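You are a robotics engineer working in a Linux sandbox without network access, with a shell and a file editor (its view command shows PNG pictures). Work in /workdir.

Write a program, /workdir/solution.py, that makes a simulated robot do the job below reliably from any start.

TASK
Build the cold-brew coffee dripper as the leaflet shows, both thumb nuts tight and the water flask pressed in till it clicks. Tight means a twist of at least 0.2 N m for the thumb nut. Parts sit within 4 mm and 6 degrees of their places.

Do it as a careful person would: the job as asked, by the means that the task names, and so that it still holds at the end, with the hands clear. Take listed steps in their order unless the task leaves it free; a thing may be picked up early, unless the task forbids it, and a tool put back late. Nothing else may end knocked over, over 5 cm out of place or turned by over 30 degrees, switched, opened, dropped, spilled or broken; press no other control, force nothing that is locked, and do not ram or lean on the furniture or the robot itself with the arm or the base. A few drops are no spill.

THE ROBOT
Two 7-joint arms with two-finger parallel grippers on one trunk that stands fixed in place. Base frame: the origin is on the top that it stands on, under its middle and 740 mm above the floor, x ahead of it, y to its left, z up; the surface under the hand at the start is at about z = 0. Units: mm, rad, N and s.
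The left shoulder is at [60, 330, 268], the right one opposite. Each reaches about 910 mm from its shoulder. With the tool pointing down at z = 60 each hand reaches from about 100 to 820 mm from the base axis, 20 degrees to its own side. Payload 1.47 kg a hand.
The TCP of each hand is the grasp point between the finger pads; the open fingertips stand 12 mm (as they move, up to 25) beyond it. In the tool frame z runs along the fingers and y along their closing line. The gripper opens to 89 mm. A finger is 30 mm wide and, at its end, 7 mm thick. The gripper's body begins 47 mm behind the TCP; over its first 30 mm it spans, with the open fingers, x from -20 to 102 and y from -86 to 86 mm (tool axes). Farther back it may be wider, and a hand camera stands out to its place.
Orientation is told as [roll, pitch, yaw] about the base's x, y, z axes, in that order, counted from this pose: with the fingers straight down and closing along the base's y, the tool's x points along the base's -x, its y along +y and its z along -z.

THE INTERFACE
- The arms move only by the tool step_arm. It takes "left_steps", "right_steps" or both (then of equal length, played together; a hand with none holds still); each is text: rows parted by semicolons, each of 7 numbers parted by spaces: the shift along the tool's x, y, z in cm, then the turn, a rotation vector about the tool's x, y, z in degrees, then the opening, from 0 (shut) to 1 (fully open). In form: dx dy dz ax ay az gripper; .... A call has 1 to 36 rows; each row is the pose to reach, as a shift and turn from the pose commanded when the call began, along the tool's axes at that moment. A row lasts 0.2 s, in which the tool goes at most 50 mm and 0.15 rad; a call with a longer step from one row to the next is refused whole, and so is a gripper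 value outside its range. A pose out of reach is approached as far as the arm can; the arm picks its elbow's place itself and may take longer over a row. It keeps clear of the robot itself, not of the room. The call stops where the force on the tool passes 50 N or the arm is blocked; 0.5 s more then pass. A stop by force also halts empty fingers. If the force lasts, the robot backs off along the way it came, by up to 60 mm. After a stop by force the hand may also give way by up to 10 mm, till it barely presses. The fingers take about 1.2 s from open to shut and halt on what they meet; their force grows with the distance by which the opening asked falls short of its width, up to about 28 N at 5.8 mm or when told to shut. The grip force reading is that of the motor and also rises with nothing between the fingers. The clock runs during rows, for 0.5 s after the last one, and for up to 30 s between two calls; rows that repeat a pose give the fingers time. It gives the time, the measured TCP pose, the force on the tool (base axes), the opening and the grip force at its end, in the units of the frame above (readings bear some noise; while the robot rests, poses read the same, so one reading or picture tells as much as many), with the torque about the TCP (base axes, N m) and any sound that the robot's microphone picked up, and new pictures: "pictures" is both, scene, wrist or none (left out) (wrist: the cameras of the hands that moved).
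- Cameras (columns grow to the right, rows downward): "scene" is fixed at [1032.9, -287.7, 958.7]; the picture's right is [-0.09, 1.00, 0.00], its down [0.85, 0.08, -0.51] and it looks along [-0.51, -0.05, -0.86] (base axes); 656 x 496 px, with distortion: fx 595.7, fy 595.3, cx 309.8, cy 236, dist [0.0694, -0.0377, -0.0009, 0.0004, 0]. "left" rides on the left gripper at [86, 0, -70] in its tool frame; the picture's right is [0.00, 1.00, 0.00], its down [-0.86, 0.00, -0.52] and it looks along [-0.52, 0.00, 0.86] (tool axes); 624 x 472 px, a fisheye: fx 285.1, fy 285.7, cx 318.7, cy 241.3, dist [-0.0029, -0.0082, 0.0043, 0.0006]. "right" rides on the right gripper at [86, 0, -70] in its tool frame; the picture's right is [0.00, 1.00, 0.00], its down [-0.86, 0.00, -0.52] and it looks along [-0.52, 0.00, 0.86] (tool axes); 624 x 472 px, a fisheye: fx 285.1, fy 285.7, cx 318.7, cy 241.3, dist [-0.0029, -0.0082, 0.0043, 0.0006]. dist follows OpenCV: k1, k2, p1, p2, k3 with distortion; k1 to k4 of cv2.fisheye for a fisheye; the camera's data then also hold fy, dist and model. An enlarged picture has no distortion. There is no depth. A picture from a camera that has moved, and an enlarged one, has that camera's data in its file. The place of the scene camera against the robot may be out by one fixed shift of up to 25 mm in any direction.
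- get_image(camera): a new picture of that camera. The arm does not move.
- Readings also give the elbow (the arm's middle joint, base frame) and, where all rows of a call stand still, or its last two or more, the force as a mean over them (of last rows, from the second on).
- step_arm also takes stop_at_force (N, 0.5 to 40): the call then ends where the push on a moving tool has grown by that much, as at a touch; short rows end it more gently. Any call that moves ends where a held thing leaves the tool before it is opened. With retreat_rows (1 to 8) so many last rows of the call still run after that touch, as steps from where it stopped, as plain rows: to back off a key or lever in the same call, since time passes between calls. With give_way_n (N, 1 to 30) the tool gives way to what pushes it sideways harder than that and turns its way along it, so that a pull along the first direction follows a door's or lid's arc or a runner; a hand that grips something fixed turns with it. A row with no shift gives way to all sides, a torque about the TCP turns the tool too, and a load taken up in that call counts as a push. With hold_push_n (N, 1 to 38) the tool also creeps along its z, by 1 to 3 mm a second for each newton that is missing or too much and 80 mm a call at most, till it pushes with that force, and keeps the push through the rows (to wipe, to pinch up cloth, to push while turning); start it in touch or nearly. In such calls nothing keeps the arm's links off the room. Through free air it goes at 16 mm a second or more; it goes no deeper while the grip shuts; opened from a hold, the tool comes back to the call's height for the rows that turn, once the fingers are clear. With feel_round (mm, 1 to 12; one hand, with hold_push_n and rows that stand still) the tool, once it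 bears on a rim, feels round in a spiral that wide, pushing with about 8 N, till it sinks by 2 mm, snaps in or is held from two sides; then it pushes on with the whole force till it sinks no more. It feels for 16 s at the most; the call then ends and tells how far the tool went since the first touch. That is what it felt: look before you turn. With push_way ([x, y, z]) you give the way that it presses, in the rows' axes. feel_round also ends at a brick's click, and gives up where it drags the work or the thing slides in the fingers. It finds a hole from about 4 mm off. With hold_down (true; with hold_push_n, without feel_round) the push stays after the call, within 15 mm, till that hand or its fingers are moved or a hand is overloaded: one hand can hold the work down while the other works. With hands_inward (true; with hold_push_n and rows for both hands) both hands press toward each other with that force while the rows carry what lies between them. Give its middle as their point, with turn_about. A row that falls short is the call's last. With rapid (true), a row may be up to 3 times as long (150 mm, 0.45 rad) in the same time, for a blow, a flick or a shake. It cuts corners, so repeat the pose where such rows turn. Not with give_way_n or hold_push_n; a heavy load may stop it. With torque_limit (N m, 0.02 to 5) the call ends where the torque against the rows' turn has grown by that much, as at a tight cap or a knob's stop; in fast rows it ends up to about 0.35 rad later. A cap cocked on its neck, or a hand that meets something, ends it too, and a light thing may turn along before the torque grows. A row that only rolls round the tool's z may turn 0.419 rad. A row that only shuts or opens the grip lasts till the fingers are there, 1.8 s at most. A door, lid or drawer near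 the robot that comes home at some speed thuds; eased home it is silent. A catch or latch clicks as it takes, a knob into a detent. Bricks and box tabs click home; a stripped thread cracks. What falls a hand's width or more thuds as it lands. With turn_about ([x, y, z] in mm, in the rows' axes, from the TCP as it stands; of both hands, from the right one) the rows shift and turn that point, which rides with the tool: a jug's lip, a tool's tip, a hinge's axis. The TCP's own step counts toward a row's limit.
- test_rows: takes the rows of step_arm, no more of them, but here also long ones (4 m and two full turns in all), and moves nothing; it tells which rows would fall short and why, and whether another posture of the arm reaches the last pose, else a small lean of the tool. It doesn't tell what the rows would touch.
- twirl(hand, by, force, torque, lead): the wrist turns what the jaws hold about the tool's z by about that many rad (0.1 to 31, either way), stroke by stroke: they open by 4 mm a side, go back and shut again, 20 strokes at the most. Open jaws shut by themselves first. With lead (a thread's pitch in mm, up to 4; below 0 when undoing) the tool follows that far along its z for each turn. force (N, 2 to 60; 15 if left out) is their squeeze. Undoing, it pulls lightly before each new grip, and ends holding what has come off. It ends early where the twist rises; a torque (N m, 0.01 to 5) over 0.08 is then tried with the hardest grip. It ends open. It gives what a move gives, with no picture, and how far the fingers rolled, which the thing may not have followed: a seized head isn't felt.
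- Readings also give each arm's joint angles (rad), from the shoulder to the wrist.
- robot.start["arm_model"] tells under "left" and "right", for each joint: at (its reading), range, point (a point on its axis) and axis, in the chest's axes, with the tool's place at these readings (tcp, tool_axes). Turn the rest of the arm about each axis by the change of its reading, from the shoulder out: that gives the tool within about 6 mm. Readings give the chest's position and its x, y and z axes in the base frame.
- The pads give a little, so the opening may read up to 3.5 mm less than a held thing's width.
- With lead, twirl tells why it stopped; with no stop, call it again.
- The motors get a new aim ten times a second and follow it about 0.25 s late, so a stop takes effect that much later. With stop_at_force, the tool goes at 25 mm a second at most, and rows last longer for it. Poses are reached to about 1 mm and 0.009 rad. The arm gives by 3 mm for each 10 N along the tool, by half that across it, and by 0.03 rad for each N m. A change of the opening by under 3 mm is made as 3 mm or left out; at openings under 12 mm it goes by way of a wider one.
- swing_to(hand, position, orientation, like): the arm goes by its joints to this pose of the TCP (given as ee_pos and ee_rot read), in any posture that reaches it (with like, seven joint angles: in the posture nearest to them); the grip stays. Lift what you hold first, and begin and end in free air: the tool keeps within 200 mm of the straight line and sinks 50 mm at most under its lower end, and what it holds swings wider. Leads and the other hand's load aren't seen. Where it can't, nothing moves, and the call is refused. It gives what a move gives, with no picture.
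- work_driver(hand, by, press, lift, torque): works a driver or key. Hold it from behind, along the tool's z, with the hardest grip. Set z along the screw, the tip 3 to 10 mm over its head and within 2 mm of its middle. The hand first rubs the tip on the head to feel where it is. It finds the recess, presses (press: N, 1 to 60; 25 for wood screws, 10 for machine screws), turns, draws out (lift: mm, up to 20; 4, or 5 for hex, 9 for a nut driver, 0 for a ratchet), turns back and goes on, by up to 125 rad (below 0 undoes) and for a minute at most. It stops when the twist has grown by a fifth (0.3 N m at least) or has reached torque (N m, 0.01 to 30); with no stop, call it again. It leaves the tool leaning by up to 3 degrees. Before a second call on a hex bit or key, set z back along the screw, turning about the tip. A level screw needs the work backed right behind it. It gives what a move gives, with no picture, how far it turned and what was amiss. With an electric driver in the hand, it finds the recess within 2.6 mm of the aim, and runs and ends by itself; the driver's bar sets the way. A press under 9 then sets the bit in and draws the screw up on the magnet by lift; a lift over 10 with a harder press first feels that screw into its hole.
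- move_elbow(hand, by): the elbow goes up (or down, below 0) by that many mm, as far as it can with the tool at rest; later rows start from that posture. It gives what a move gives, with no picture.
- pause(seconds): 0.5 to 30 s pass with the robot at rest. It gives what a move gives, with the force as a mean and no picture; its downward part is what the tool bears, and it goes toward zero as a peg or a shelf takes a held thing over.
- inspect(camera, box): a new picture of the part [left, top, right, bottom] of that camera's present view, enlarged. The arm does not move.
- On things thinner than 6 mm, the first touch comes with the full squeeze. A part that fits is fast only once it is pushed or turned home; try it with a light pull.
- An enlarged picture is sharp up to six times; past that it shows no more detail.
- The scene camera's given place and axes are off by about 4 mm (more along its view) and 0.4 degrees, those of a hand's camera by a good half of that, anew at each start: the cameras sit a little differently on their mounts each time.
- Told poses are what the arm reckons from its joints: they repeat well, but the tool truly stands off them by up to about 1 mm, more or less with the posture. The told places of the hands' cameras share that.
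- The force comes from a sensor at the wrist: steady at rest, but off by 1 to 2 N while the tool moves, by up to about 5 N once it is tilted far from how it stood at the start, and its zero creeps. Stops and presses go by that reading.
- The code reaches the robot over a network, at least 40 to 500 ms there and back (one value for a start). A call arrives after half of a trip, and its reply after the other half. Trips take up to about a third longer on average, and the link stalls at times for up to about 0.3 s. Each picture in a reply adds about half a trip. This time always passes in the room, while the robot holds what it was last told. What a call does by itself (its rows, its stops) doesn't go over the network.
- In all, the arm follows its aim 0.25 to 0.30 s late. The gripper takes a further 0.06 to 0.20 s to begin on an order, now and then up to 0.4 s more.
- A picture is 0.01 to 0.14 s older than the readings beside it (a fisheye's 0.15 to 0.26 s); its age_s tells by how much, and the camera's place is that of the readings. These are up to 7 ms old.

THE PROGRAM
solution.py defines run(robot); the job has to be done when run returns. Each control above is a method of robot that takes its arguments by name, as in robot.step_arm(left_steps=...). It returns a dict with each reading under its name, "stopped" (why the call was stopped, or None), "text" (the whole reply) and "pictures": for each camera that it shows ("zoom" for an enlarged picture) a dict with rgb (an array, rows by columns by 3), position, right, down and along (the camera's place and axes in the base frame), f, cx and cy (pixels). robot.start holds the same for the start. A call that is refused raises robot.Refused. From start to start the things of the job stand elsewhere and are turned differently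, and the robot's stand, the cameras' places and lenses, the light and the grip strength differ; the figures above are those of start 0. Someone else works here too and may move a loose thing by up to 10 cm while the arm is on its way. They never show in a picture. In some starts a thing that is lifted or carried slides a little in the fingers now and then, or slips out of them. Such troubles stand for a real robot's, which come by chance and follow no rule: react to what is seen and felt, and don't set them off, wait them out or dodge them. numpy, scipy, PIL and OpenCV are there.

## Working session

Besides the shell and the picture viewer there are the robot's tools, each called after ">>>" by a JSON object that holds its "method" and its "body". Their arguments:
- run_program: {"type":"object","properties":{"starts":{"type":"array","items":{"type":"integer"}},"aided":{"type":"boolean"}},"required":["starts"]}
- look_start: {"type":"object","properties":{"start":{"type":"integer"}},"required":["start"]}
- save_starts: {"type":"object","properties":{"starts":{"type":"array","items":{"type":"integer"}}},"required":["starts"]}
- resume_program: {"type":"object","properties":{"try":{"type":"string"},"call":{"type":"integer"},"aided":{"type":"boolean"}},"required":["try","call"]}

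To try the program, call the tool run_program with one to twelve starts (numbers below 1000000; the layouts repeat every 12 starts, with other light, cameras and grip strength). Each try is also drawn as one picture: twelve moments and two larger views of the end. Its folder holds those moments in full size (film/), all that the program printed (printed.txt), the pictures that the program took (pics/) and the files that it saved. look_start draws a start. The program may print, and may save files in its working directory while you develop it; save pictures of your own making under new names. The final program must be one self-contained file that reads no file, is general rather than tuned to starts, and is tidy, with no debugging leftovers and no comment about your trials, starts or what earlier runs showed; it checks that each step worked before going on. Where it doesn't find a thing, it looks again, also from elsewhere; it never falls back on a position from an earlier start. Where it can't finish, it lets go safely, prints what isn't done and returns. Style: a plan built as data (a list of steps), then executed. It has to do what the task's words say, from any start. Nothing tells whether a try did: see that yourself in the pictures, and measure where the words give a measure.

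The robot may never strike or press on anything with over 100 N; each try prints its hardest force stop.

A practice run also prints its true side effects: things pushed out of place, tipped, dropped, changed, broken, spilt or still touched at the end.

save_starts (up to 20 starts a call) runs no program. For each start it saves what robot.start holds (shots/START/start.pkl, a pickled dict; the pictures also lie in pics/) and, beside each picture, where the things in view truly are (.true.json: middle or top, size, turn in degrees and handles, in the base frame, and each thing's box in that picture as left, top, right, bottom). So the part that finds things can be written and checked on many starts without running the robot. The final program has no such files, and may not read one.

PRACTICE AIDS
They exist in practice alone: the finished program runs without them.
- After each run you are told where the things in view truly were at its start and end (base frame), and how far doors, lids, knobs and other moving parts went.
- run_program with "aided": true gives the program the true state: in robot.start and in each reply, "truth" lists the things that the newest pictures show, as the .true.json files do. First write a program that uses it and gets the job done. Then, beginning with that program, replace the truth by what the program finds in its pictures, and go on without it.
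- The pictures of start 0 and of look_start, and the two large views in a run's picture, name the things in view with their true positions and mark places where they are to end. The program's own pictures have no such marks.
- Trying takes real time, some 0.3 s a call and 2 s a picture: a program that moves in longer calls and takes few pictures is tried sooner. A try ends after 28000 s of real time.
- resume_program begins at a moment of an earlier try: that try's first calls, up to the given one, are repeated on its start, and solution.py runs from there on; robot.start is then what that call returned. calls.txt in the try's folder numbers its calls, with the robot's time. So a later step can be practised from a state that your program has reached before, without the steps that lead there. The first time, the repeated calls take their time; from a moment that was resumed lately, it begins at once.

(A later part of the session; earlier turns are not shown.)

>>> {"method": "run_program", "body": {"starts": [60,49,51,54,81,65,74,56]}}

```text
start 60: the program ran to its end; ended at 1378 s after 605 calls; force stops 0; side effects: none; picture: runs/027_start60/film.png
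truly, at the start (base frame, mm): stepped post middle [438.0, -184.0, 27.0], turned 51.0 degrees; stepped post middle [484.0, -138.0, 27.0], turned 51.0 degrees; small carafe middle [196.0, -309.0, 44.0], turned 161.0 degrees; wide shelf middle [509.0, -396.0, 24.0], turned -135.0 degrees; grounds glass middle [225.0, -95.0, 46.0], turned 175.0 degrees; drip sieve middle [378.0, 0.0, 31.0], turned -56.0 degrees; narrow shelf middle [587.0, -474.0, 24.0], turned -135.0 degrees; drip valve middle [170.0, -218.0, 34.0], turned -98.0 degrees; flask lid middle [77.0, -112.0, 26.0], turned 15.0 degrees; thumb nut middle [709.0, -375.0, 19.0], turned -100.0 degrees; thumb nut middle [697.0, -249.0, 8.0], turned 62.0 degrees; water flask middle [200.0, 70.0, 40.0], turned -165.0 degrees; dripper parts board middle [396.0, -226.0, 20.0], turned 135.0 degrees; dripper plinth middle [354.0, -269.0, 30.0], turned 135.0 degrees; dripper leaflet middle [377.0, -683.0, 133.0], turned 137.0 degrees
truly, at the end (base frame, mm): stepped post middle [407.0, -322.0, 142.0], turned -137.0 degrees; stepped post middle [301.0, -216.0, 142.0], turned -136.0 degrees; small carafe middle [352.0, -268.0, 84.0], turned -123.0 degrees; wide shelf middle [354.0, -269.0, 146.0], turned 135.0 degrees; grounds glass middle [354.0, -268.0, 164.0], turned 130.0 degrees; drip sieve middle [354.0, -267.0, 194.0], turned -86.0 degrees; narrow shelf middle [355.0, -269.0, 246.0], turned -45.0 degrees; drip valve middle [355.0, -268.0, 246.0], turned 7.0 degrees; flask lid middle [355.0, -269.0, 348.0], turned -31.0 degrees; thumb nut middle [407.0, -321.0, 259.0], turned -110.0 degrees; thumb nut middle [301.0, -216.0, 259.0], turned 49.0 degrees; water flask middle [355.0, -268.0, 298.0], turned 4.0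 degrees; filter jug middle [-10.0, -915.0, 235.0], turned -135.0 degrees; dripper leaflet middle [377.0, -683.0, 133.0], turned 137.0 degrees
set in the lid: the lid isn't where it was
The dripper is built.

start 49: the program ran to its end; ended at 1406 s after 631 calls; force stops 0; side effects: none; picture: runs/027_start49/film.png
truly, at the start (base frame, mm): stepped post middle [438.0, -184.0, 27.0], turned 51.0 degrees; stepped post middle [484.0, -138.0, 27.0], turned 51.0 degrees; small carafe middle [127.0, -230.0, 45.0], turned -125.0 degrees; wide shelf middle [509.0, -396.0, 24.0], turned -135.0 degrees; grounds glass middle [262.0, -85.0, 46.0], turned 135.0 degrees; drip sieve middle [185.0, -153.0, 31.0], turned -174.0 degrees; narrow shelf middle [587.0, -474.0, 24.0], turned -135.0 degrees; drip valve middle [246.0, 11.0, 34.0], turned -59.0 degrees; flask lid middle [113.0, -85.0, 26.0], turned 135.0 degrees; thumb nut middle [450.0, -20.0, 8.0], turned 45.0 degrees; thumb nut middle [629.0, -232.0, 19.0], turned 2.0 degrees; water flask middle [328.0, -30.0, 40.0], turned 175.0 degrees; dripper leaflet middle [402.0, -713.0, 133.0], turned 140.0 degrees; dripper parts board middle [396.0, -226.0, 20.0], turned 135.0 degrees; dripper plinth middle [354.0, -269.0, 30.0], turned 135.0 degrees
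truly, at the end (base frame, mm): stepped post middle [301.0, -216.0, 142.0], turned -47.0 degrees; stepped post middle [407.0, -321.0, 142.0], turned -138.0 degrees; small carafe middle [352.0, -268.0, 84.0], turned -101.0 degrees; wide shelf middle [354.0, -269.0, 146.0], turned 135.0 degrees; grounds glass middle [354.0, -268.0, 164.0], turned 106.0 degrees; drip sieve middle [355.0, -267.0, 194.0], turned -145.0 degrees; narrow shelf middle [354.0, -268.0, 246.0], turned -45.0 degrees; drip valve middle [354.0, -268.0, 246.0], turned -29.0 degrees; flask lid middle [355.0, -268.0, 348.0], turned 103.0 degrees; thumb nut middle [406.0, -321.0, 259.0], turned 3.0 degrees; thumb nut middle [301.0, -216.0, 259.0], turned -8.0 degrees; water flask middle [354.0, -268.0, 298.0], turned 26.0 degrees; filter jug middle [-10.0, -915.0, 235.0], turned -135.0 degrees; dripper leaflet middle [402.0, -713.0, 133.0], turned 140.0 degrees
set in the lid: the lid isn't where it was
The dripper is built.

start 51: the program ran to its end; ended at 1358 s after 551 calls; force stops 0; side effects: none; picture: runs/027_start51/film.png
truly, at the start (base frame, mm): stepped post middle [438.0, -184.0, 27.0], turned 53.0 degrees; stepped post middle [484.0, -138.0, 27.0], turned 53.0 degrees; small carafe middle [165.0, -144.0, 50.0], turned -52.0 degrees; wide shelf middle [509.0, -396.0, 24.0], turned -135.0 degrees; grounds glass middle [334.0, -28.0, 46.0], turned 79.0 degrees; drip sieve middle [403.0, 32.0, 26.0], turned 128.0 degrees; narrow shelf middle [587.0, -474.0, 24.0], turned -135.0 degrees; drip valve middle [91.0, -181.0, 23.0], turned -117.0 degrees; flask lid middle [185.0, 123.0, 20.0], turned -166.0 degrees; thumb nut middle [704.0, -268.0, 8.0],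 turned 177.0 degrees; thumb nut middle [516.0, -90.0, 11.0], turned 130.0 degrees; water flask middle [208.0, -67.0, 40.0], turned 134.0 degrees; dripper leaflet middle [376.0, -657.0, 133.0], turned 135.0 degrees; dripper plinth middle [354.0, -269.0, 30.0], turned 135.0 degrees; dripper parts board middle [396.0, -226.0, 20.0], turned 135.0 degrees
truly, at the end (base frame, mm): stepped post middle [301.0, -216.0, 142.0], turned -137.0 degrees; stepped post middle [406.0, -321.0, 142.0], turned -137.0 degrees; small carafe middle [353.0, -268.0, 84.0], turned -22.0 degrees; wide shelf middle [354.0, -268.0, 146.0], turned 135.0 degrees; grounds glass middle [354.0, -269.0, 164.0], turned 20.0 degrees; drip sieve middle [355.0, -268.0, 194.0], turned 97.0 degrees; narrow shelf middle [354.0, -269.0, 246.0], turned -44.0 degrees; drip valve middle [355.0, -269.0, 246.0], turned -70.0 degrees; flask lid middle [355.0, -270.0, 348.0], turned 131.0 degrees; thumb nut middle [406.0, -321.0, 259.0], turned 167.0 degrees; thumb nut middle [301.0, -216.0, 259.0], turned 96.0 degrees; water flask middle [355.0, -269.0, 298.0], turned 72.0 degrees; water filter funnel middle [-28.0, -933.0, 339.0], turned -135.0 degrees; filter jug middle [-10.0, -915.0, 235.0], turned -135.0 degrees; dripper leaflet middle [376.0, -657.0, 133.0], turned 135.0 degrees
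The dripper is built.

start 54: the program ran to its end; ended at 1545 s after 638 calls; force stops 0; side effects: none; picture: runs/027_start54/film.png
truly, at the start (base frame, mm): stepped post middle [438.0, -184.0, 27.0], turned 48.0 degrees; stepped post middle [484.0, -138.0, 27.0], turned 48.0 degrees; small carafe middle [365.0, -20.0, 50.0], turned 44.0 degrees; wide shelf middle [509.0, -396.0, 24.0], turned -135.0 degrees; grounds glass middle [246.0, -96.0, 46.0], turned -102.0 degrees; drip sieve middle [211.0, 93.0, 31.0], turned -66.0 degrees; narrow shelf middle [587.0, -474.0, 24.0], turned -135.0 degrees; drip valve middle [120.0, -72.0, 34.0], turned -10.0 degrees; flask lid middle [71.0, -160.0, 22.0], turned -39.0 degrees; thumb nut middle [646.0, -245.0, 19.0], turned -39.0 degrees; thumb nut middle [712.0, -287.0, 12.0], turned 155.0 degrees; water flask middle [167.0, -241.0, 40.0], turned -116.0 degrees; dripper parts board middle [396.0, -226.0, 20.0], turned 135.0 degrees; dripper plinth middle [354.0, -269.0, 30.0], turned 135.0 degrees; dripper leaflet middle [440.0, -704.0, 133.0], turned 137.0 degrees
truly, at the end (base frame, mm): stepped post middle [407.0, -322.0, 142.0], turned -137.0 degrees; stepped post middle [301.0, -215.0, 142.0], turned -137.0 degrees; small carafe middle [354.0, -267.0, 84.0], turned 108.0 degrees; wide shelf middle [354.0, -269.0, 146.0], turned 135.0 degrees; grounds glass middle [354.0, -269.0, 164.0], turned -130.0 degrees; drip sieve middle [356.0, -268.0, 194.0], turned -127.0 degrees; narrow shelf middle [354.0, -268.0, 246.0], turned -45.0 degrees; drip valve middle [354.0, -268.0, 246.0], turned -85.0 degrees; flask lid middle [355.0, -268.0, 348.0], turned 35.0 degrees; thumb nut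 middle [301.0, -215.0, 259.0], turned -45.0 degrees; thumb nut middle [407.0, -322.0, 259.0], turned 120.0 degrees; water flask middle [354.0, -268.0, 298.0], turned -61.0 degrees; filter jug middle [-10.0, -915.0, 235.0], turned -135.0 degrees
set in the second nut: the thumb nut slipped out of the fingers
The dripper is built.

start 81: the program ran to its end; ended at 2613 s after 1047 calls; force stops 0; side effects: none; picture: runs/027_start81/film.png
truly, at the start (base frame, mm): stepped post middle [438.0, -184.0, 27.0], turned 55.0 degrees; stepped post middle [484.0, -138.0, 27.0], turned 55.0 degrees; small carafe middle [137.0, -255.0, 42.0], turned -99.0 degrees; wide shelf middle [509.0, -396.0, 24.0], turned -135.0 degrees; grounds glass middle [157.0, 156.0, 28.0], turned 46.0 degrees; drip sieve middle [340.0, 29.0, 31.0], turned 12.0 degrees; narrow shelf middle [587.0, -474.0, 24.0], turned -135.0 degrees; drip valve middle [255.0, 9.0, 34.0], turned -139.0 degrees; flask lid middle [78.0, -183.0, 20.0], turned -169.0 degrees; thumb nut middle [774.0, -427.0, 8.0], turned 11.0 degrees; thumb nut middle [607.0, -149.0, 8.0], turned 83.0 degrees; water flask middle [306.0, -76.0, 40.0], turned -53.0 degrees; dripper parts board middle [396.0, -226.0, 20.0], turned 135.0 degrees; dripper plinth middle [354.0, -269.0, 30.0], turned 135.0 degrees
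truly, at the end (base frame, mm): stepped post middle [407.0, -322.0, 142.0], turned -137.0 degrees; stepped post middle [300.0, -216.0, 142.0], turned -137.0 degrees; small carafe middle [353.0, -268.0, 84.0], turned -96.0 degrees; wide shelf middle [354.0, -269.0, 146.0], turned 135.0 degrees; grounds glass middle [354.0, -270.0, 164.0], turned -131.0 degrees; drip sieve middle [355.0, -268.0, 194.0], turned -32.0 degrees; narrow shelf middle [354.0, -269.0, 246.0], turned -44.0 degrees; drip valve middle [354.0, -269.0, 246.0], turned 175.0 degrees; flask lid middle [354.0, -268.0, 348.0], turned -155.0 degrees; thumb nut middle [407.0, -322.0, 259.0], turned -71.0 degrees; thumb nut middle [300.0, -215.0, 259.0], turned 18.0 degrees; water flask middle [354.0, -269.0, 298.0], turned 94.0 degrees; water filter funnel middle [-28.0, -933.0, 339.0], turned -135.0 degrees; dripper leaflet middle [348.0, -666.0, 133.0], turned 140.0 degrees; filter jug middle [-10.0, -915.0, 235.0], turned -135.0 degrees
find the parts: can't find the grounds glass
set in the first nut: the thumb nut isn't where it was
set in the second nut: the thumb nut slipped out of the fingers
set in the second nut: the thumb nut slipped out of the fingers
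set in the second nut: the thumb nut slipped out of the fingers
The dripper is built.

start 65: the program ran to its end; ended at 4569 s after 2474 calls; force stops 0; side effects: tower nut0 on the floor; picture: runs/027_start65/film.png
truly, at the start (base frame, mm): stepped post middle [438.0, -184.0, 27.0], turned 48.0 degrees; stepped post middle [484.0, -138.0, 27.0], turned 48.0 degrees; small carafe middle [190.0, -343.0, 28.0], turned -36.0 degrees; wide shelf middle [509.0, -396.0, 24.0], turned -135.0 degrees; grounds glass middle [284.0, -90.0, 46.0], turned 23.0 degrees; drip sieve middle [160.0, 96.0, 25.0], turned -120.0 degrees; narrow shelf middle [587.0, -474.0, 24.0], turned -135.0 degrees; drip valve middle [204.0, 48.0, 28.0], turned 110.0 degrees; flask lid middle [88.0, -186.0, 21.0], turned -43.0 degrees; thumb nut middle [474.0, -68.0, 19.0], turned 70.0 degrees; thumb nut middle [343.0, -407.0, 19.0], turned -152.0 degrees; water flask middle [134.0, 13.0, 40.0], turned 144.0 degrees; dripper parts board middle [396.0, -226.0, 20.0], turned 135.0 degrees; dripper plinth middle [354.0, -269.0, 30.0], turned 135.0 degrees; dripper leaflet middle [355.0, -697.0, 133.0], turned 121.0 degrees
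truly, at the end (base frame, mm): stepped post middle [301.0, -215.0, 142.0], turned -135.0 degrees; stepped post middle [406.0, -322.0, 142.0], turned -135.0 degrees; small carafe middle [355.0, -268.0, 84.0], turned -24.0 degrees; wide shelf middle [354.0, -268.0, 146.0], turned 135.0 degrees; grounds glass middle [354.0, -268.0, 164.0], turned -22.0 degrees; drip sieve middle [354.0, -268.0, 194.0], turned -43.0 degrees; narrow shelf middle [354.0, -268.0, 246.0], turned -45.0 degrees; drip valve middle [204.0, 48.0, 28.0], turned 110.0 degrees; flask lid middle [88.0, -187.0, 21.0], turned -43.0 degrees; thumb nut middle [786.0, 1015.0, -726.0], turned -133.0 degrees; thumb nut middle [343.0, -407.0, 19.0], turned -152.0 degrees; water flask middle [131.0, 15.0, 40.0], turned 145.0 degrees; filter jug middle [-10.0, -915.0, 235.0], turned -135.0 degrees; dripper leaflet middle [355.0, -697.0, 133.0], turned 121.0 degrees
set in the wide shelf: the wide shelf slipped out of the fingers
tighten the first nut: the thumb nut isn't in its place
set in the first nut: can't find the thumb nut
set in the first nut: can't find the thumb nut
set in the first nut: can't find the thumb nut
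set in the first nut: can't find the thumb nut
set in the first nut: can't find the thumb nut
set in the first nut: can't find the thumb nut
set in the first nut: can't find the thumb nut
set in the first nut: can't find the thumb nut
set in the first nut: can't find the thumb nut
set in the first nut: can't find the thumb nut
set in the first nut: can't find the thumb nut
set in the first nut: can't find the thumb nut
Not done: set in the first nut; tighten the first nut; set in the second nut; tighten the second nut; make sure that the first nut is still tight; set in the valve; set in the flask; press the flask in; set in the lid

start 74: the program ran to its end; ended at 1663 s after 715 calls; force stops 0; side effects: none; picture: runs/027_start74/film.png
truly, at the start (base frame, mm): stepped post middle [438.0, -184.0, 27.0], turned 52.0 degrees; stepped post middle [484.0, -138.0, 27.0], turned 52.0 degrees; small carafe middle [83.0, -130.0, 50.0], turned 120.0 degrees; wide shelf middle [509.0, -396.0, 24.0], turned -135.0 degrees; grounds glass middle [203.0, 93.0, 46.0], turned 11.0 degrees; drip sieve middle [456.0, -25.0, 27.0], turned -176.0 degrees; narrow shelf middle [587.0, -474.0, 24.0], turned -135.0 degrees; drip valve middle [356.0, 86.0, 17.0], turned 23.0 degrees; flask lid middle [149.0, -45.0, 26.0], turned 82.0 degrees; thumb nut middle [371.0, -424.0, 19.0], turned -159.0 degrees; thumb nut middle [718.0, -283.0, 8.0], turned -159.0 degrees; water flask middle [178.0, -292.0, 32.0], turned -112.0 degrees; dripper plinth middle [354.0, -269.0, 30.0], turned 135.0 degrees; dripper parts board middle [396.0, -226.0, 20.0], turned 135.0 degrees; dripper leaflet middle [388.0, -686.0, 133.0], turned 137.0 degrees
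truly, at the end (base frame, mm): stepped post middle [406.0, -321.0, 142.0], turned -137.0 degrees; stepped post middle [301.0, -216.0, 142.0], turned -136.0 degrees; small carafe middle [354.0, -269.0, 84.0], turned 140.0 degrees; wide shelf middle [354.0, -269.0, 146.0], turned 135.0 degrees; grounds glass middle [354.0, -268.0, 164.0], turned -64.0 degrees; drip sieve middle [354.0, -268.0, 194.0], turned 157.0 degrees; narrow shelf middle [354.0, -268.0, 246.0], turned -45.0 degrees; drip valve middle [354.0, -268.0, 246.0], turned 159.0 degrees; flask lid middle [355.0, -268.0, 348.0], turned 37.0 degrees; thumb nut middle [301.0, -216.0, 259.0], turned -148.0 degrees; thumb nut middle [406.0, -321.0, 259.0], turned 10.0 degrees; water flask middle [354.0, -268.0, 298.0], turned -14.0 degrees; water filter funnel middle [-28.0, -933.0, 339.0], turned -135.0 degrees; filter jug middle [-10.0, -915.0, 235.0], turned -135.0 degrees; dripper leaflet middle [388.0, -686.0, 133.0], turned 137.0 degrees
set in the wide shelf: the wide shelf slipped out of the fingers
set in the first nut: the thumb nut isn't where it was
set in the second nut: the thumb nut slipped out of the fingers
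set in the second nut: the thumb nut can't be gripped where it seems to be
The dripper is built.

start 56: the program ran to its end; ended at 1578 s after 581 calls; force stops 0; side effects: none; picture: runs/027_start56/film.png
truly, at the start (base frame, mm): stepped post middle [438.0, -184.0, 27.0], turned 53.0 degrees; stepped post middle [484.0, -138.0, 27.0], turned 53.0 degrees; small carafe middle [178.0, -286.0, 45.0], turned -22.0 degrees; wide shelf middle [509.0, -396.0, 24.0], turned -135.0 degrees; grounds glass middle [234.0, -169.0, 46.0], turned 165.0 degrees; drip sieve middle [130.0, 48.0, 27.0], turned 14.0 degrees; narrow shelf middle [587.0, -474.0, 24.0], turned -135.0 degrees; drip valve middle [83.0, -175.0, 23.0], turned 176.0 degrees; flask lid middle [212.0, 96.0, 26.0], turned 147.0 degrees; thumb nut middle [507.0, -81.0, 11.0], turned 122.0 degrees; thumb nut middle [767.0, -332.0, 8.0], turned 25.0 degrees; water flask middle [250.0, 9.0, 40.0], turned -169.0 degrees; dripper leaflet middle [368.0, -650.0, 133.0], turned 144.0 degrees; dripper plinth middle [354.0, -269.0, 30.0], turned 135.0 degrees; dripper parts board middle [396.0, -226.0, 20.0], turned 135.0 degrees
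truly, at the end (base frame, mm): stepped post middle [301.0, -216.0, 142.0], turned -137.0 degrees; stepped post middle [407.0, -321.0, 142.0], turned -136.0 degrees; small carafe middle [354.0, -267.0, 84.0], turned 52.0 degrees; wide shelf middle [354.0, -268.0, 146.0], turned 135.0 degrees; grounds glass middle [355.0, -268.0, 164.0], turned 151.0 degrees; drip sieve middle [356.0, -268.0, 194.0], turned 56.0 degrees; narrow shelf middle [354.0, -269.0, 246.0], turned -44.0 degrees; drip valve middle [354.0, -268.0, 246.0], turned -139.0 degrees; flask lid middle [354.0, -269.0, 348.0], turned 103.0 degrees; thumb nut middle [301.0, -216.0, 259.0], turned 97.0 degrees; thumb nut middle [406.0, -321.0, 259.0], turned 59.0 degrees; water flask middle [354.0, -268.0, 298.0], turned 63.0 degrees; filter jug middle [-10.0, -915.0, 235.0], turned -135.0 degrees; dripper leaflet middle [368.0, -650.0, 133.0], turned 144.0 degrees
The dripper is built.
```

```bash
cd /workdir && ls && wc -l src/* solution.py
```

```text
build.sh
dev
lg
pics
runs
shots
solution.py
src
start0
tt.py
    15 src/00_head.py
   314 src/10_geometry.py
   124 src/20_parts.py
   216 src/30_vision.py
   251 src/33_finding.py
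   167 src/40_arm.py
   428 src/50_planning.py
   189 src/60_rig.py
   342 src/70_scout.py
   453 src/80_work.py
    30 src/90_plan.py
  2558 solution.py
  5087 total
```

```bash
cd /workdir && cat src/80_work*
```

```text
# ---------------------------------------------------------------- handling


def differs(a, b, distance, angle):
    return np.any(np.array(apart(a, b)) > (distance, angle))


def over(arm, seat, height):
    """The tool pose, nearest to the present one, that holds a part squarely at a height over its seat."""
    body = arm.held
    axes = turn_onto(body.pose[:3, 2], seat.pose[:3, 2]) @ body.pose[:3, :3]
    if body.kind.folds:
        axes = axes @ spin(2, wrap(body.kind.folds * yaw_of(axes.T @ seat.pose[:3, 0])) / body.kind.folds)
    return frame(seat.pose[:3, 3] + height * Z, axes) @ inverse(arm.grip)


def height_over(arm, seat):
    return arm.held.pose[2, 3] - seat.pose[2, 3]


class Hands:
    """Takes parts up and sets them down."""

    def __init__(self, rig, scout):
        self.rig, self.planner, self.scout = rig, rig.planner, scout
        self.origin = None      # the seat from which the held part was taken
        self.taken = None       # the side and the tool pose with which it was taken

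    def approach(self, body, visit):
        """Brings an open hand to a part, looking at that on the way; gives the arm."""
        arm, tool = self.rig.arms[visit.side], inverse(visit.grip)
        self.scout.prepare(arm)
        self.rig.withdraw(arm, visit.opening)
        with self.planner.venturing(arm.side, visit.pose):
            self.rig.swing(arm, visit.back_joints)
        for way, pace in ((35, 10), (0, 4)):
            view = self.rig.close_up(arm.side, around(body, 15))
            if body.home is None and not self.scout.track(view, body):
                raise Astray(body, "isn't where it was")
            if body.home is not None and not self.scout.track_dripper([view], body.middle):
                raise Astray(self.scout.one(PLINTH), "isn't where it was")
            goal = body.pose @ tool
            if differs(goal, visit.pose, 9, 0.2):
                raise Setback(f"the {body.kind.name} has moved")
            with self.planner.venturing(arm.side, visit.pose):
                self.rig.glide(arm, shifted(goal, -way * goal[:3, 2]), pace, stop_at_force=6)
        return arm

    def look_in_hand(self, arm, view=None):
        if not self.scout.track_held(view or self.rig.close_up(arm.side, around(arm.held, 15)), arm):
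            self.rig.settle()
            raise Astray(arm.held, "doesn't lie in the hand as it should")

    def pick(self, body, visit, entry=0.0):
        """Takes a part up, out of a guide as deep as entry; gives the arm."""
        arm = self.approach(body, visit)
        self.origin, self.taken = Seat(body.pose, entry), (arm.side, visit.pose)
        self.rig.open(arm, 0)
        if abs(arm.gap + 0.3 - body.kind.grip[2]) > 3:
            self.planner.barred.append(self.taken)
            self.rig.open(arm, visit.opening)
            raise Astray(body, "isn't between the fingers as it should be")
        arm.hold(body, arm.pose @ with_axis_across(inverse(arm.pose) @ body.pose, body.kind))
        lifts = [shifted(arm.pose, pose[:3, 3] - visit.pose[:3, 3]) for pose in visit.lifts]
        if self.rig.step(arm, lifts, stop_at_force=15)["stopped"]:
            self.rig.settle()
            raise Setback(f"the {body.kind.name} caught on something")
        self.look_in_hand(arm)
        return arm

    def descend(self, arm, seat, gate):
        """Lowers a held part till it meets something, slowly at the gate and near its seat."""
        heights = [height_over(arm, seat)]
        while heights[-1] > -6:
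            heights.append(heights[-1] - (4 if 8 < heights[-1] < gate - 4 else 1))
        self.rig.step(arm, [shifted(arm.pose, (height - heights[0]) * Z) for height in heights], stop_at_force=5)

    def release(self, arm, visit):
        """Opens the hand and takes it back along its axis."""
        arm.held = None
        self.rig.open(arm, visit.opening)
        self.rig.glide(arm, shifted(arm.pose, visit.backs[-1][:3, 3] - visit.pose[:3, 3]), 10, stop_at_force=8)

    def carry(self, arm, seats):
        """Takes a held part to above one of some seats; gives the visit there, or None if there is no way."""
        for _ in range(4):
            visit = self.planner.placing(arm.side, arm.held, seats, arm.grip)
            with contextlib.suppress(NoWay):
                if visit:
                    with self.planner.venturing(arm.side, visit.pose):
                        self.rig.swing(arm, visit.lift_joints)
                return visit
        return None

    def put_down(self, arm, seats):
        """Sets a held part down in one of some seats; tells whether there was a way to."""
        body = arm.held
        visit = self.carry(arm, seats)
        if not visit:
            return False
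        self.scout.track_held(self.rig.close_up(arm.side, around(body, 15)), arm)
        seat = Seat(visit.pose @ visit.grip)
        self.rig.step(arm, straight(arm.pose, over(arm, seat, 8), 8), stop_at_force=5)
        self.descend(arm, seat, 0)
        self.release(arm, visit)
        if not self.scout.track(self.rig.close_up(arm.side, around(body, 15)), body):
            raise Astray(body, "didn't stay where it was put")
        return True

    def resting_places(self, body):
        """Groups of free seats for a part: upright if it can stand, and lying if it is round or long."""
        return [self.planner.resting_places(body, lying) for lying in (False, True)
                if (body.kind.folds != 2 if lying else body.kind.stands)]

    def put_aside(self, arm):
        """Sets a held part down on a free spot, or else where it came from."""
        self.rig.withdraw(arm)
        groups = self.resting_places(arm.held)
        if any(self.put_down(arm, seats) for seats in (groups[0], [self.origin], groups[-1])):
            self.planner.barred.append(self.taken)

    def stopovers(self, body, goal, axial):
        """The free seats from which a part can go on to a goal, and then those from which it can go to these."""
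        free, goals = sum(self.resting_places(body), []), [goal]
        for axial in (axial, False):
            goals = [seat for seat in free if goals and self.planner.leads_on(body, seat, goals, axial)]
            free = [seat for seat in free if seat not in goals]
            yield goals

    def relay(self, body, entry, groups):
        """Takes a part to a seat of the first group that it can be taken to; tells whether there was one."""
        for seats in groups:
            visit = self.planner.transfer(body, seats, entry=entry)
            if visit:
                arm = self.pick(body, visit, entry)
                if not self.put_down(arm, seats):
                    raise Setback(f"there is no way to set the {body.kind.name} down")
                return True
        return False


# ---------------------------------------------------------------- the steps


@dataclass
class Survey:
    """Finds the board, the leaflet, the plinth and the loose parts."""
    kinds: tuple
    title = "find the parts"
    action = "survey"


@dataclass
class Fit:
    """Sets a part on its hosts, with its foot at a place in the frame of each."""
    part: str
    kind: Kind
    hosts: tuple
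    place: tuple
    entry: float        # how far above its place the part begins to be guided
    gate: float         # how far above its place the guide gets tight
    rest: float = 0.0   # how far above its place it comes to rest by itself
    action = "install"

    @property
    def title(self):
        return f"set in the {self.part}"


@dataclass
class Tighten:
    """Turns a nut till it takes a twist (N m)."""
    part: str
    torque: float
    title: str
    action = "tighten"


@dataclass
class Press:
    """Presses a part down by its rim, harder each time (N), till it clicks."""
    part: str
    forces: tuple
    title: str
    action = "press"


ATTEMPTS = 12
THREAD_PITCH = 1.25
RIM_GAP = 49.0      # the opening at which both fingertips bear on the flask's rim


class Builder:
    """Carries out the steps of a plan."""

    def __init__(self, robot, plan):
        self.plan, self.bodies = plan, []
        self.rig = Rig(robot, self.bodies)
        self.planner, self.scout = self.rig.planner, Searcher(self.rig)
        self.hands = Hands(self.rig, self.scout)
        self.mishaps = Setback, robot.Refused, ValueError, LookupError, ArithmeticError, cv2.error
        self.fits = {step.part: step for step in plan if isinstance(step, Fit)}
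        self.parts = {}         # the bodies of the dripper, by name
        self.done = []          # steps
        self.astray = []        # bodies that have to be found again
        self.at_nut = None      # the visit of a hand that has set a nut on and is still round it

    def carry_out(self):
        """Works through the plan; gives the steps that aren't done."""
        setbacks, troubled = collections.Counter(), False
        while left := [step for step in self.plan if step not in self.done]:
            step = left[0]
            LOG.say("=====", step.title); LOG.save()  #DEV
            try:
                if troubled and self.parts:
                    self.recover(step)
                getattr(self, step.action)(step)
                self.done.append(step)
                self.planner.barred.clear()
                troubled = False
            except self.mishaps as setback:
                print(f"{step.title}: {setback}")
                LOG.say("SETBACK", setback, "" if isinstance(setback, Setback) else traceback.format_exc())  #DEV
                if isinstance(setback, Astray) and self.parts and setback.body not in self.astray:
                    self.astray.append(setback.body)
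                setbacks[step.title] += 1
                troubled, self.at_nut = True, None
                if setbacks[step.title] == ATTEMPTS:
                    break
        self.stand_clear()
        return left

    def clear_hands(self):
        """Leaves both hands empty and out from among things."""
        for arm in self.rig.arms.values():
            if arm.held:
                self.rig.open(arm, 0)
                self.hands.put_aside(arm)
            if not arm.held and arm.opening == 0:
                self.rig.open(arm, min(FULL_GAP, arm.gap + 10))
            self.rig.withdraw(arm)

    def recover(self, step):
        """Puts down what is held, and finds again what has gone astray."""
        for body in self.astray:
            if body in self.planner.things() and body.home is None and gaps(around(body, 0), self.planner.things(body)).min() > 8:
                self.bodies.remove(body)
        self.clear_hands()
        for body in sorted(self.astray, key=lambda body: body.kind is not PLINTH):
            if body.kind is PLINTH:
                self.scout.seek_dripper()
            elif all(arm.held is not body for arm in self.rig.arms.values()):
                poses = [body.pose] if body in self.bodies else []
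                self.bodies[:] = [other for other in self.bodies if other is not body]
                if isinstance(step, Fit) and step.kind is body.kind and not poses and self.depth(step, body, 60):
                    poses = [shifted(self.seat(step).pose, step.rest * Z)]
                self.scout.seek(body.kind, poses, body.middle)
            self.astray.remove(body)

    def stand_clear(self):
        for _ in range(3):
            with contextlib.suppress(*self.mishaps):
                self.clear_hands()
                for arm in self.rig.arms.values():
                    self.rig.park(arm)
                return

    def survey(self, step):
        self.scout.survey(step.kinds)
        self.parts["plinth"] = self.scout.one(PLINTH)

    def seat(self, step):
        """Where a step's part belongs, by the latest that is known of its hosts."""
        gates = np.array([to_world(self.parts[host].pose, step.place + step.gate * Z) for host in step.hosts])
        along = gates[0] - gates[1] if len(gates) == 2 else self.parts["plinth"].pose[:3, 0]
        return Seat(frame(gates.mean(0) - step.gate * Z, spin(2, yaw_of(along))), step.entry)

    def loose(self):
        return [body for body in self.bodies if body.kind.grip and body.home is None]

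    def depth(self, step, body, within=15):
        """How far a part that is at the place of a step has to be lifted to be free of it; 0 if it is elsewhere."""
        offset = body.pose[:3, 3] - self.seat(step).pose[:3, 3]
        return max(1, step.entry - offset[2]) if np.hypot(*offset[:2]) < within and offset[2] > -10 else 0

    def misfit(self, step, body, rest):
        """How far a part is from sitting in its place, or up to rest above it, as a share of what is allowed."""
        offset = body.pose[:3, 3] - self.seat(step).pose[:3, 3]
        offset[2] -= np.clip(offset[2], 0, rest)
        LOG.say("   seated?", offset, np.degrees(body.tilt))  #DEV
        return max(np.hypot(*offset[:2]) / 3.2, abs(offset[2]) / 2.8, body.tilt / np.radians(min(5, 0.8 * step.entry)))

    def fetch(self, step):
        """Takes up a part in a grip that suits its seat; one that lies wrong, or is hemmed in, is first moved."""
        for _ in range(4):
            parts = [body for body in self.loose() if body.kind is step.kind]
            for body in parts:
                entry = self.depth(step, body)
                visit = self.planner.transfer(body, [self.seat(step)], step.kind is NUT, entry)
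                if visit:
                    return self.hands.pick(body, visit, entry)
            distances = {body: gaps(around(body, 0), parts, 99).min() for body in self.loose() if body not in parts}
            neighbours = sorted((body for body in distances if distances[body] < 70), key=distances.get)
            LOG.say("RELAY")  #DEV
            moves = [(body, self.hands.stopovers(body, self.seat(step), step.kind is NUT)) for body in parts]
            moves += [(body, self.hands.resting_places(body)) for body in neighbours]
            if not any(self.hands.relay(body, self.depth(step, body), groups) for body, groups in moves):
                break
        self.planner.barred.clear()
        raise Astray(parts[0], "can't be gripped where it seems to be")

    def line_up(self, arm, step, grip, height, plays):
        """Measures the held part and its seat in one picture, and holds it at a height over that.

        Plays are how far (mm) the dripper may be off. Tells whether it could, which it can't if the part has slid
        or meets something.
        """
        gate = self.seat(step).pose[:3, 3] + step.gate * Z
        view = self.rig.close_up(arm.side, np.vstack([around(arm.held, 10), gate + 35 * np.vstack([X, Y, Z, -X, -Y, -Z])]))
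        self.hands.look_in_hand(arm, view)
        if not self.scout.track_dripper([view], gate, plays) and plays is PLAYS:
            raise Astray(self.parts["plinth"], "isn't where it was")
        if differs(arm.grip @ frame(Z * step.kind.grip[1]), grip @ frame(Z * step.kind.grip[1]), 5, 0.09):
            return False
        goal = over(arm, self.seat(step), height)
        LOG.say("   miss", (goal @ arm.grip - arm.held.pose)[:3, 3], "h", height_over(arm, self.seat(step)), "turn", np.degrees(apart(goal, arm.pose)[1]))  #DEV
        if apart(goal, arm.pose)[1] < 0.012:
            goal = shifted(arm.pose, (goal @ arm.grip - arm.held.pose)[:3, 3])
        return not self.rig.step(arm, straight(arm.pose, goal, 5), stop_at_force=5)["stopped"]

    def sink(self, arm, step):
        """Lowers the held part into its seat, feeling round where it catches; tells whether it got there."""
        seat, heights = self.seat(step), []
        for slack, push in ((min(2.5, step.entry / 5), 10), (3, 10), (3.3, 16), (3.6, None)):
            self.hands.descend(arm, seat, step.gate)
            heights.append(height_over(arm, seat))
            LOG.say("   stop at", height_over(arm, seat), arm.force)  #DEV
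            if heights[-1] < step.rest + slack:
                return True
            if not push or len(heights) > 2 and heights[-1] > max(heights[0], step.gate) - 3:
                return False
            self.rig.step(arm, [arm.pose] * 2, hold_push_n=push, feel_round=3, push_way=(-arm.pose[2, :3]).tolist())

    def insert(self, arm, step):
        """Takes the held part to its seat and into it; gives the visit of the hand."""
        for _ in range(3):
            grip = arm.grip
            visit = self.hands.carry(arm, [self.seat(step)])
            if not visit:
                break
            if step.kind.folds == 2:
                self.rig.glide(arm, shifted(arm.pose, 55 * unit(arm.held.pose[:3, 1] * np.sign(
                    arm.held.pose[:3, 1] @ (SHOULDER[arm.side] - arm.pose[:3, 3])))))
            self.rig.sounds = ""
            stages = (step.entry + 15, PLAYS), (step.gate + 5, (0.5, 1.2)), (step.gate + 3, (0.2, 1.2))
            if all(self.line_up(arm, step, grip, *stage) for stage in stages) and self.sink(arm, step):
                return visit
            rise = step.entry + 30 - height_over(arm, self.seat(step))
            if rise > 0:
                self.rig.glide(arm, shifted(arm.pose, rise * Z), 5, stop_at_force=25)
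        raise Setback(f"the {step.part} doesn't go in")

    def verify(self, arm, step, body, rest):
        """Makes sure that a part that has been let go of sits at a height over its place.

        One picture does where it leaves no doubt, unless the seat is so shallow that the part could perch on its rim.
        """
        view = self.rig.close_up(arm.side, around(body, 25))
        self.scout.track_dripper([view], body.middle)
        if self.scout.track(view, body) and self.misfit(step, body, rest) < 0.75 and step.entry > 5:
            return
        views = self.scout.examine(body)
        if not views:
            raise Astray(body, "isn't in its place")
        self.scout.track_dripper(views, body.middle)
        if self.misfit(step, body, rest) > 1:
            raise Setback(f"the {step.part} doesn't sit right")

    def install(self, step):
        body = next((body for body in self.loose() if body.kind is step.kind and self.depth(step, body)
                     and self.misfit(step, body, step.rest) < 1), None)
        if not body:
            arm = next((arm for arm in self.rig.arms.values() if arm.held), None) or self.fetch(step)
            body, visit = arm.held, self.insert(arm, step)
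            if step.kind is NUT and np.hypot(*arm.grip[:2, 3]) < 1.5 and angle_between(arm.grip[:3, 2], -Z) < 0.06:
                self.at_nut, arm.held = visit, None
            else:
                self.hands.release(arm, visit)
                self.verify(arm, step, body, step.rest)
        self.adopt(step, body, step.rest)
        if not self.at_nut:
            self.scout.move_dripper(self.parts["plinth"].pose)

    def adopt(self, step, body, rest):
        """Makes a part one with the dripper, at a height over its place."""
        hosts = [self.parts[host].home for host in step.hosts]
        body.home = frame(np.mean([to_world(home, step.place) for home in hosts], 0) + rest * Z)
        body.pose = shifted(self.seat(step).pose, rest * Z)
        self.parts[step.part] = body

    def reach(self, body, tool):
        """The visit of a hand to a part of the dripper, with the tool at a pose in the part's frame."""
        for side in SIDES:
            visit = self.planner.placing(side, body, [Seat(body.pose, 30)], inverse(tool))
            if visit:
                return visit
        self.planner.barred.clear()
        raise Setback(f"no hand gets to the {body.kind.name}")

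    def tighten(self, step):
        nut, fit_step, visit = self.parts[step.part], self.fits[step.part], self.at_nut
        if not visit:
            visit = self.reach(nut, next(tool for _, axial, tool in grips(NUT) if axial))
            self.hands.approach(nut, visit)
        arm, self.at_nut = self.rig.arms[visit.side], None
        for _ in range(5):
            reply = self.rig.call("twirl", hand=arm.side, by=31, force=15, torque=step.torque, lead=THREAD_PITCH)
            if reply["stopped"]:
                break
        self.hands.release(arm, visit)
        self.adopt(fit_step, nut, 0)
        nut.home = None
        try:
            self.verify(arm, fit_step, nut, 0)
        except Setback as setback:
            height = nut.pose[2, 3] - self.seat(fit_step).pose[2, 3]
            if isinstance(setback, Astray) or not self.depth(fit_step, nut, 4):
                self.done.remove(fit_step)
            else:
                self.adopt(fit_step, nut, height)
            raise
        self.adopt(fit_step, nut, 0)
        if "torque asked for" not in (reply["stopped"] or ""):
            raise Setback(f"the {step.part} didn't take the twist")

    def press(self, step):
        body = self.parts[step.part]
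        visit = self.reach(body, frame(Z * (body.shape.box[1, 2] + fingertip(RIM_GAP) + 5), POINTING_DOWN))
        visit.opening = RIM_GAP
        arm = self.hands.approach(body, visit)
        start = arm.pose
        for force in step.forces:
            way = int(arm.pose[2, 3] - start[2, 3]) + 23
            self.rig.step(arm, [shifted(arm.pose, -k * Z) for k in range(1, way)],
                          **({"stop_at_force": force} if force <= 40 else {}))
            if clicked := any(sound in self.rig.sounds for sound in ("snap", "click")):
                break
        self.rig.glide(arm, shifted(start, 55 * Z), 10)
        if not clicked:
            raise Setback(f"the {step.part} didn't click")
        self.adopt(self.fits[step.part], body, 0)
```

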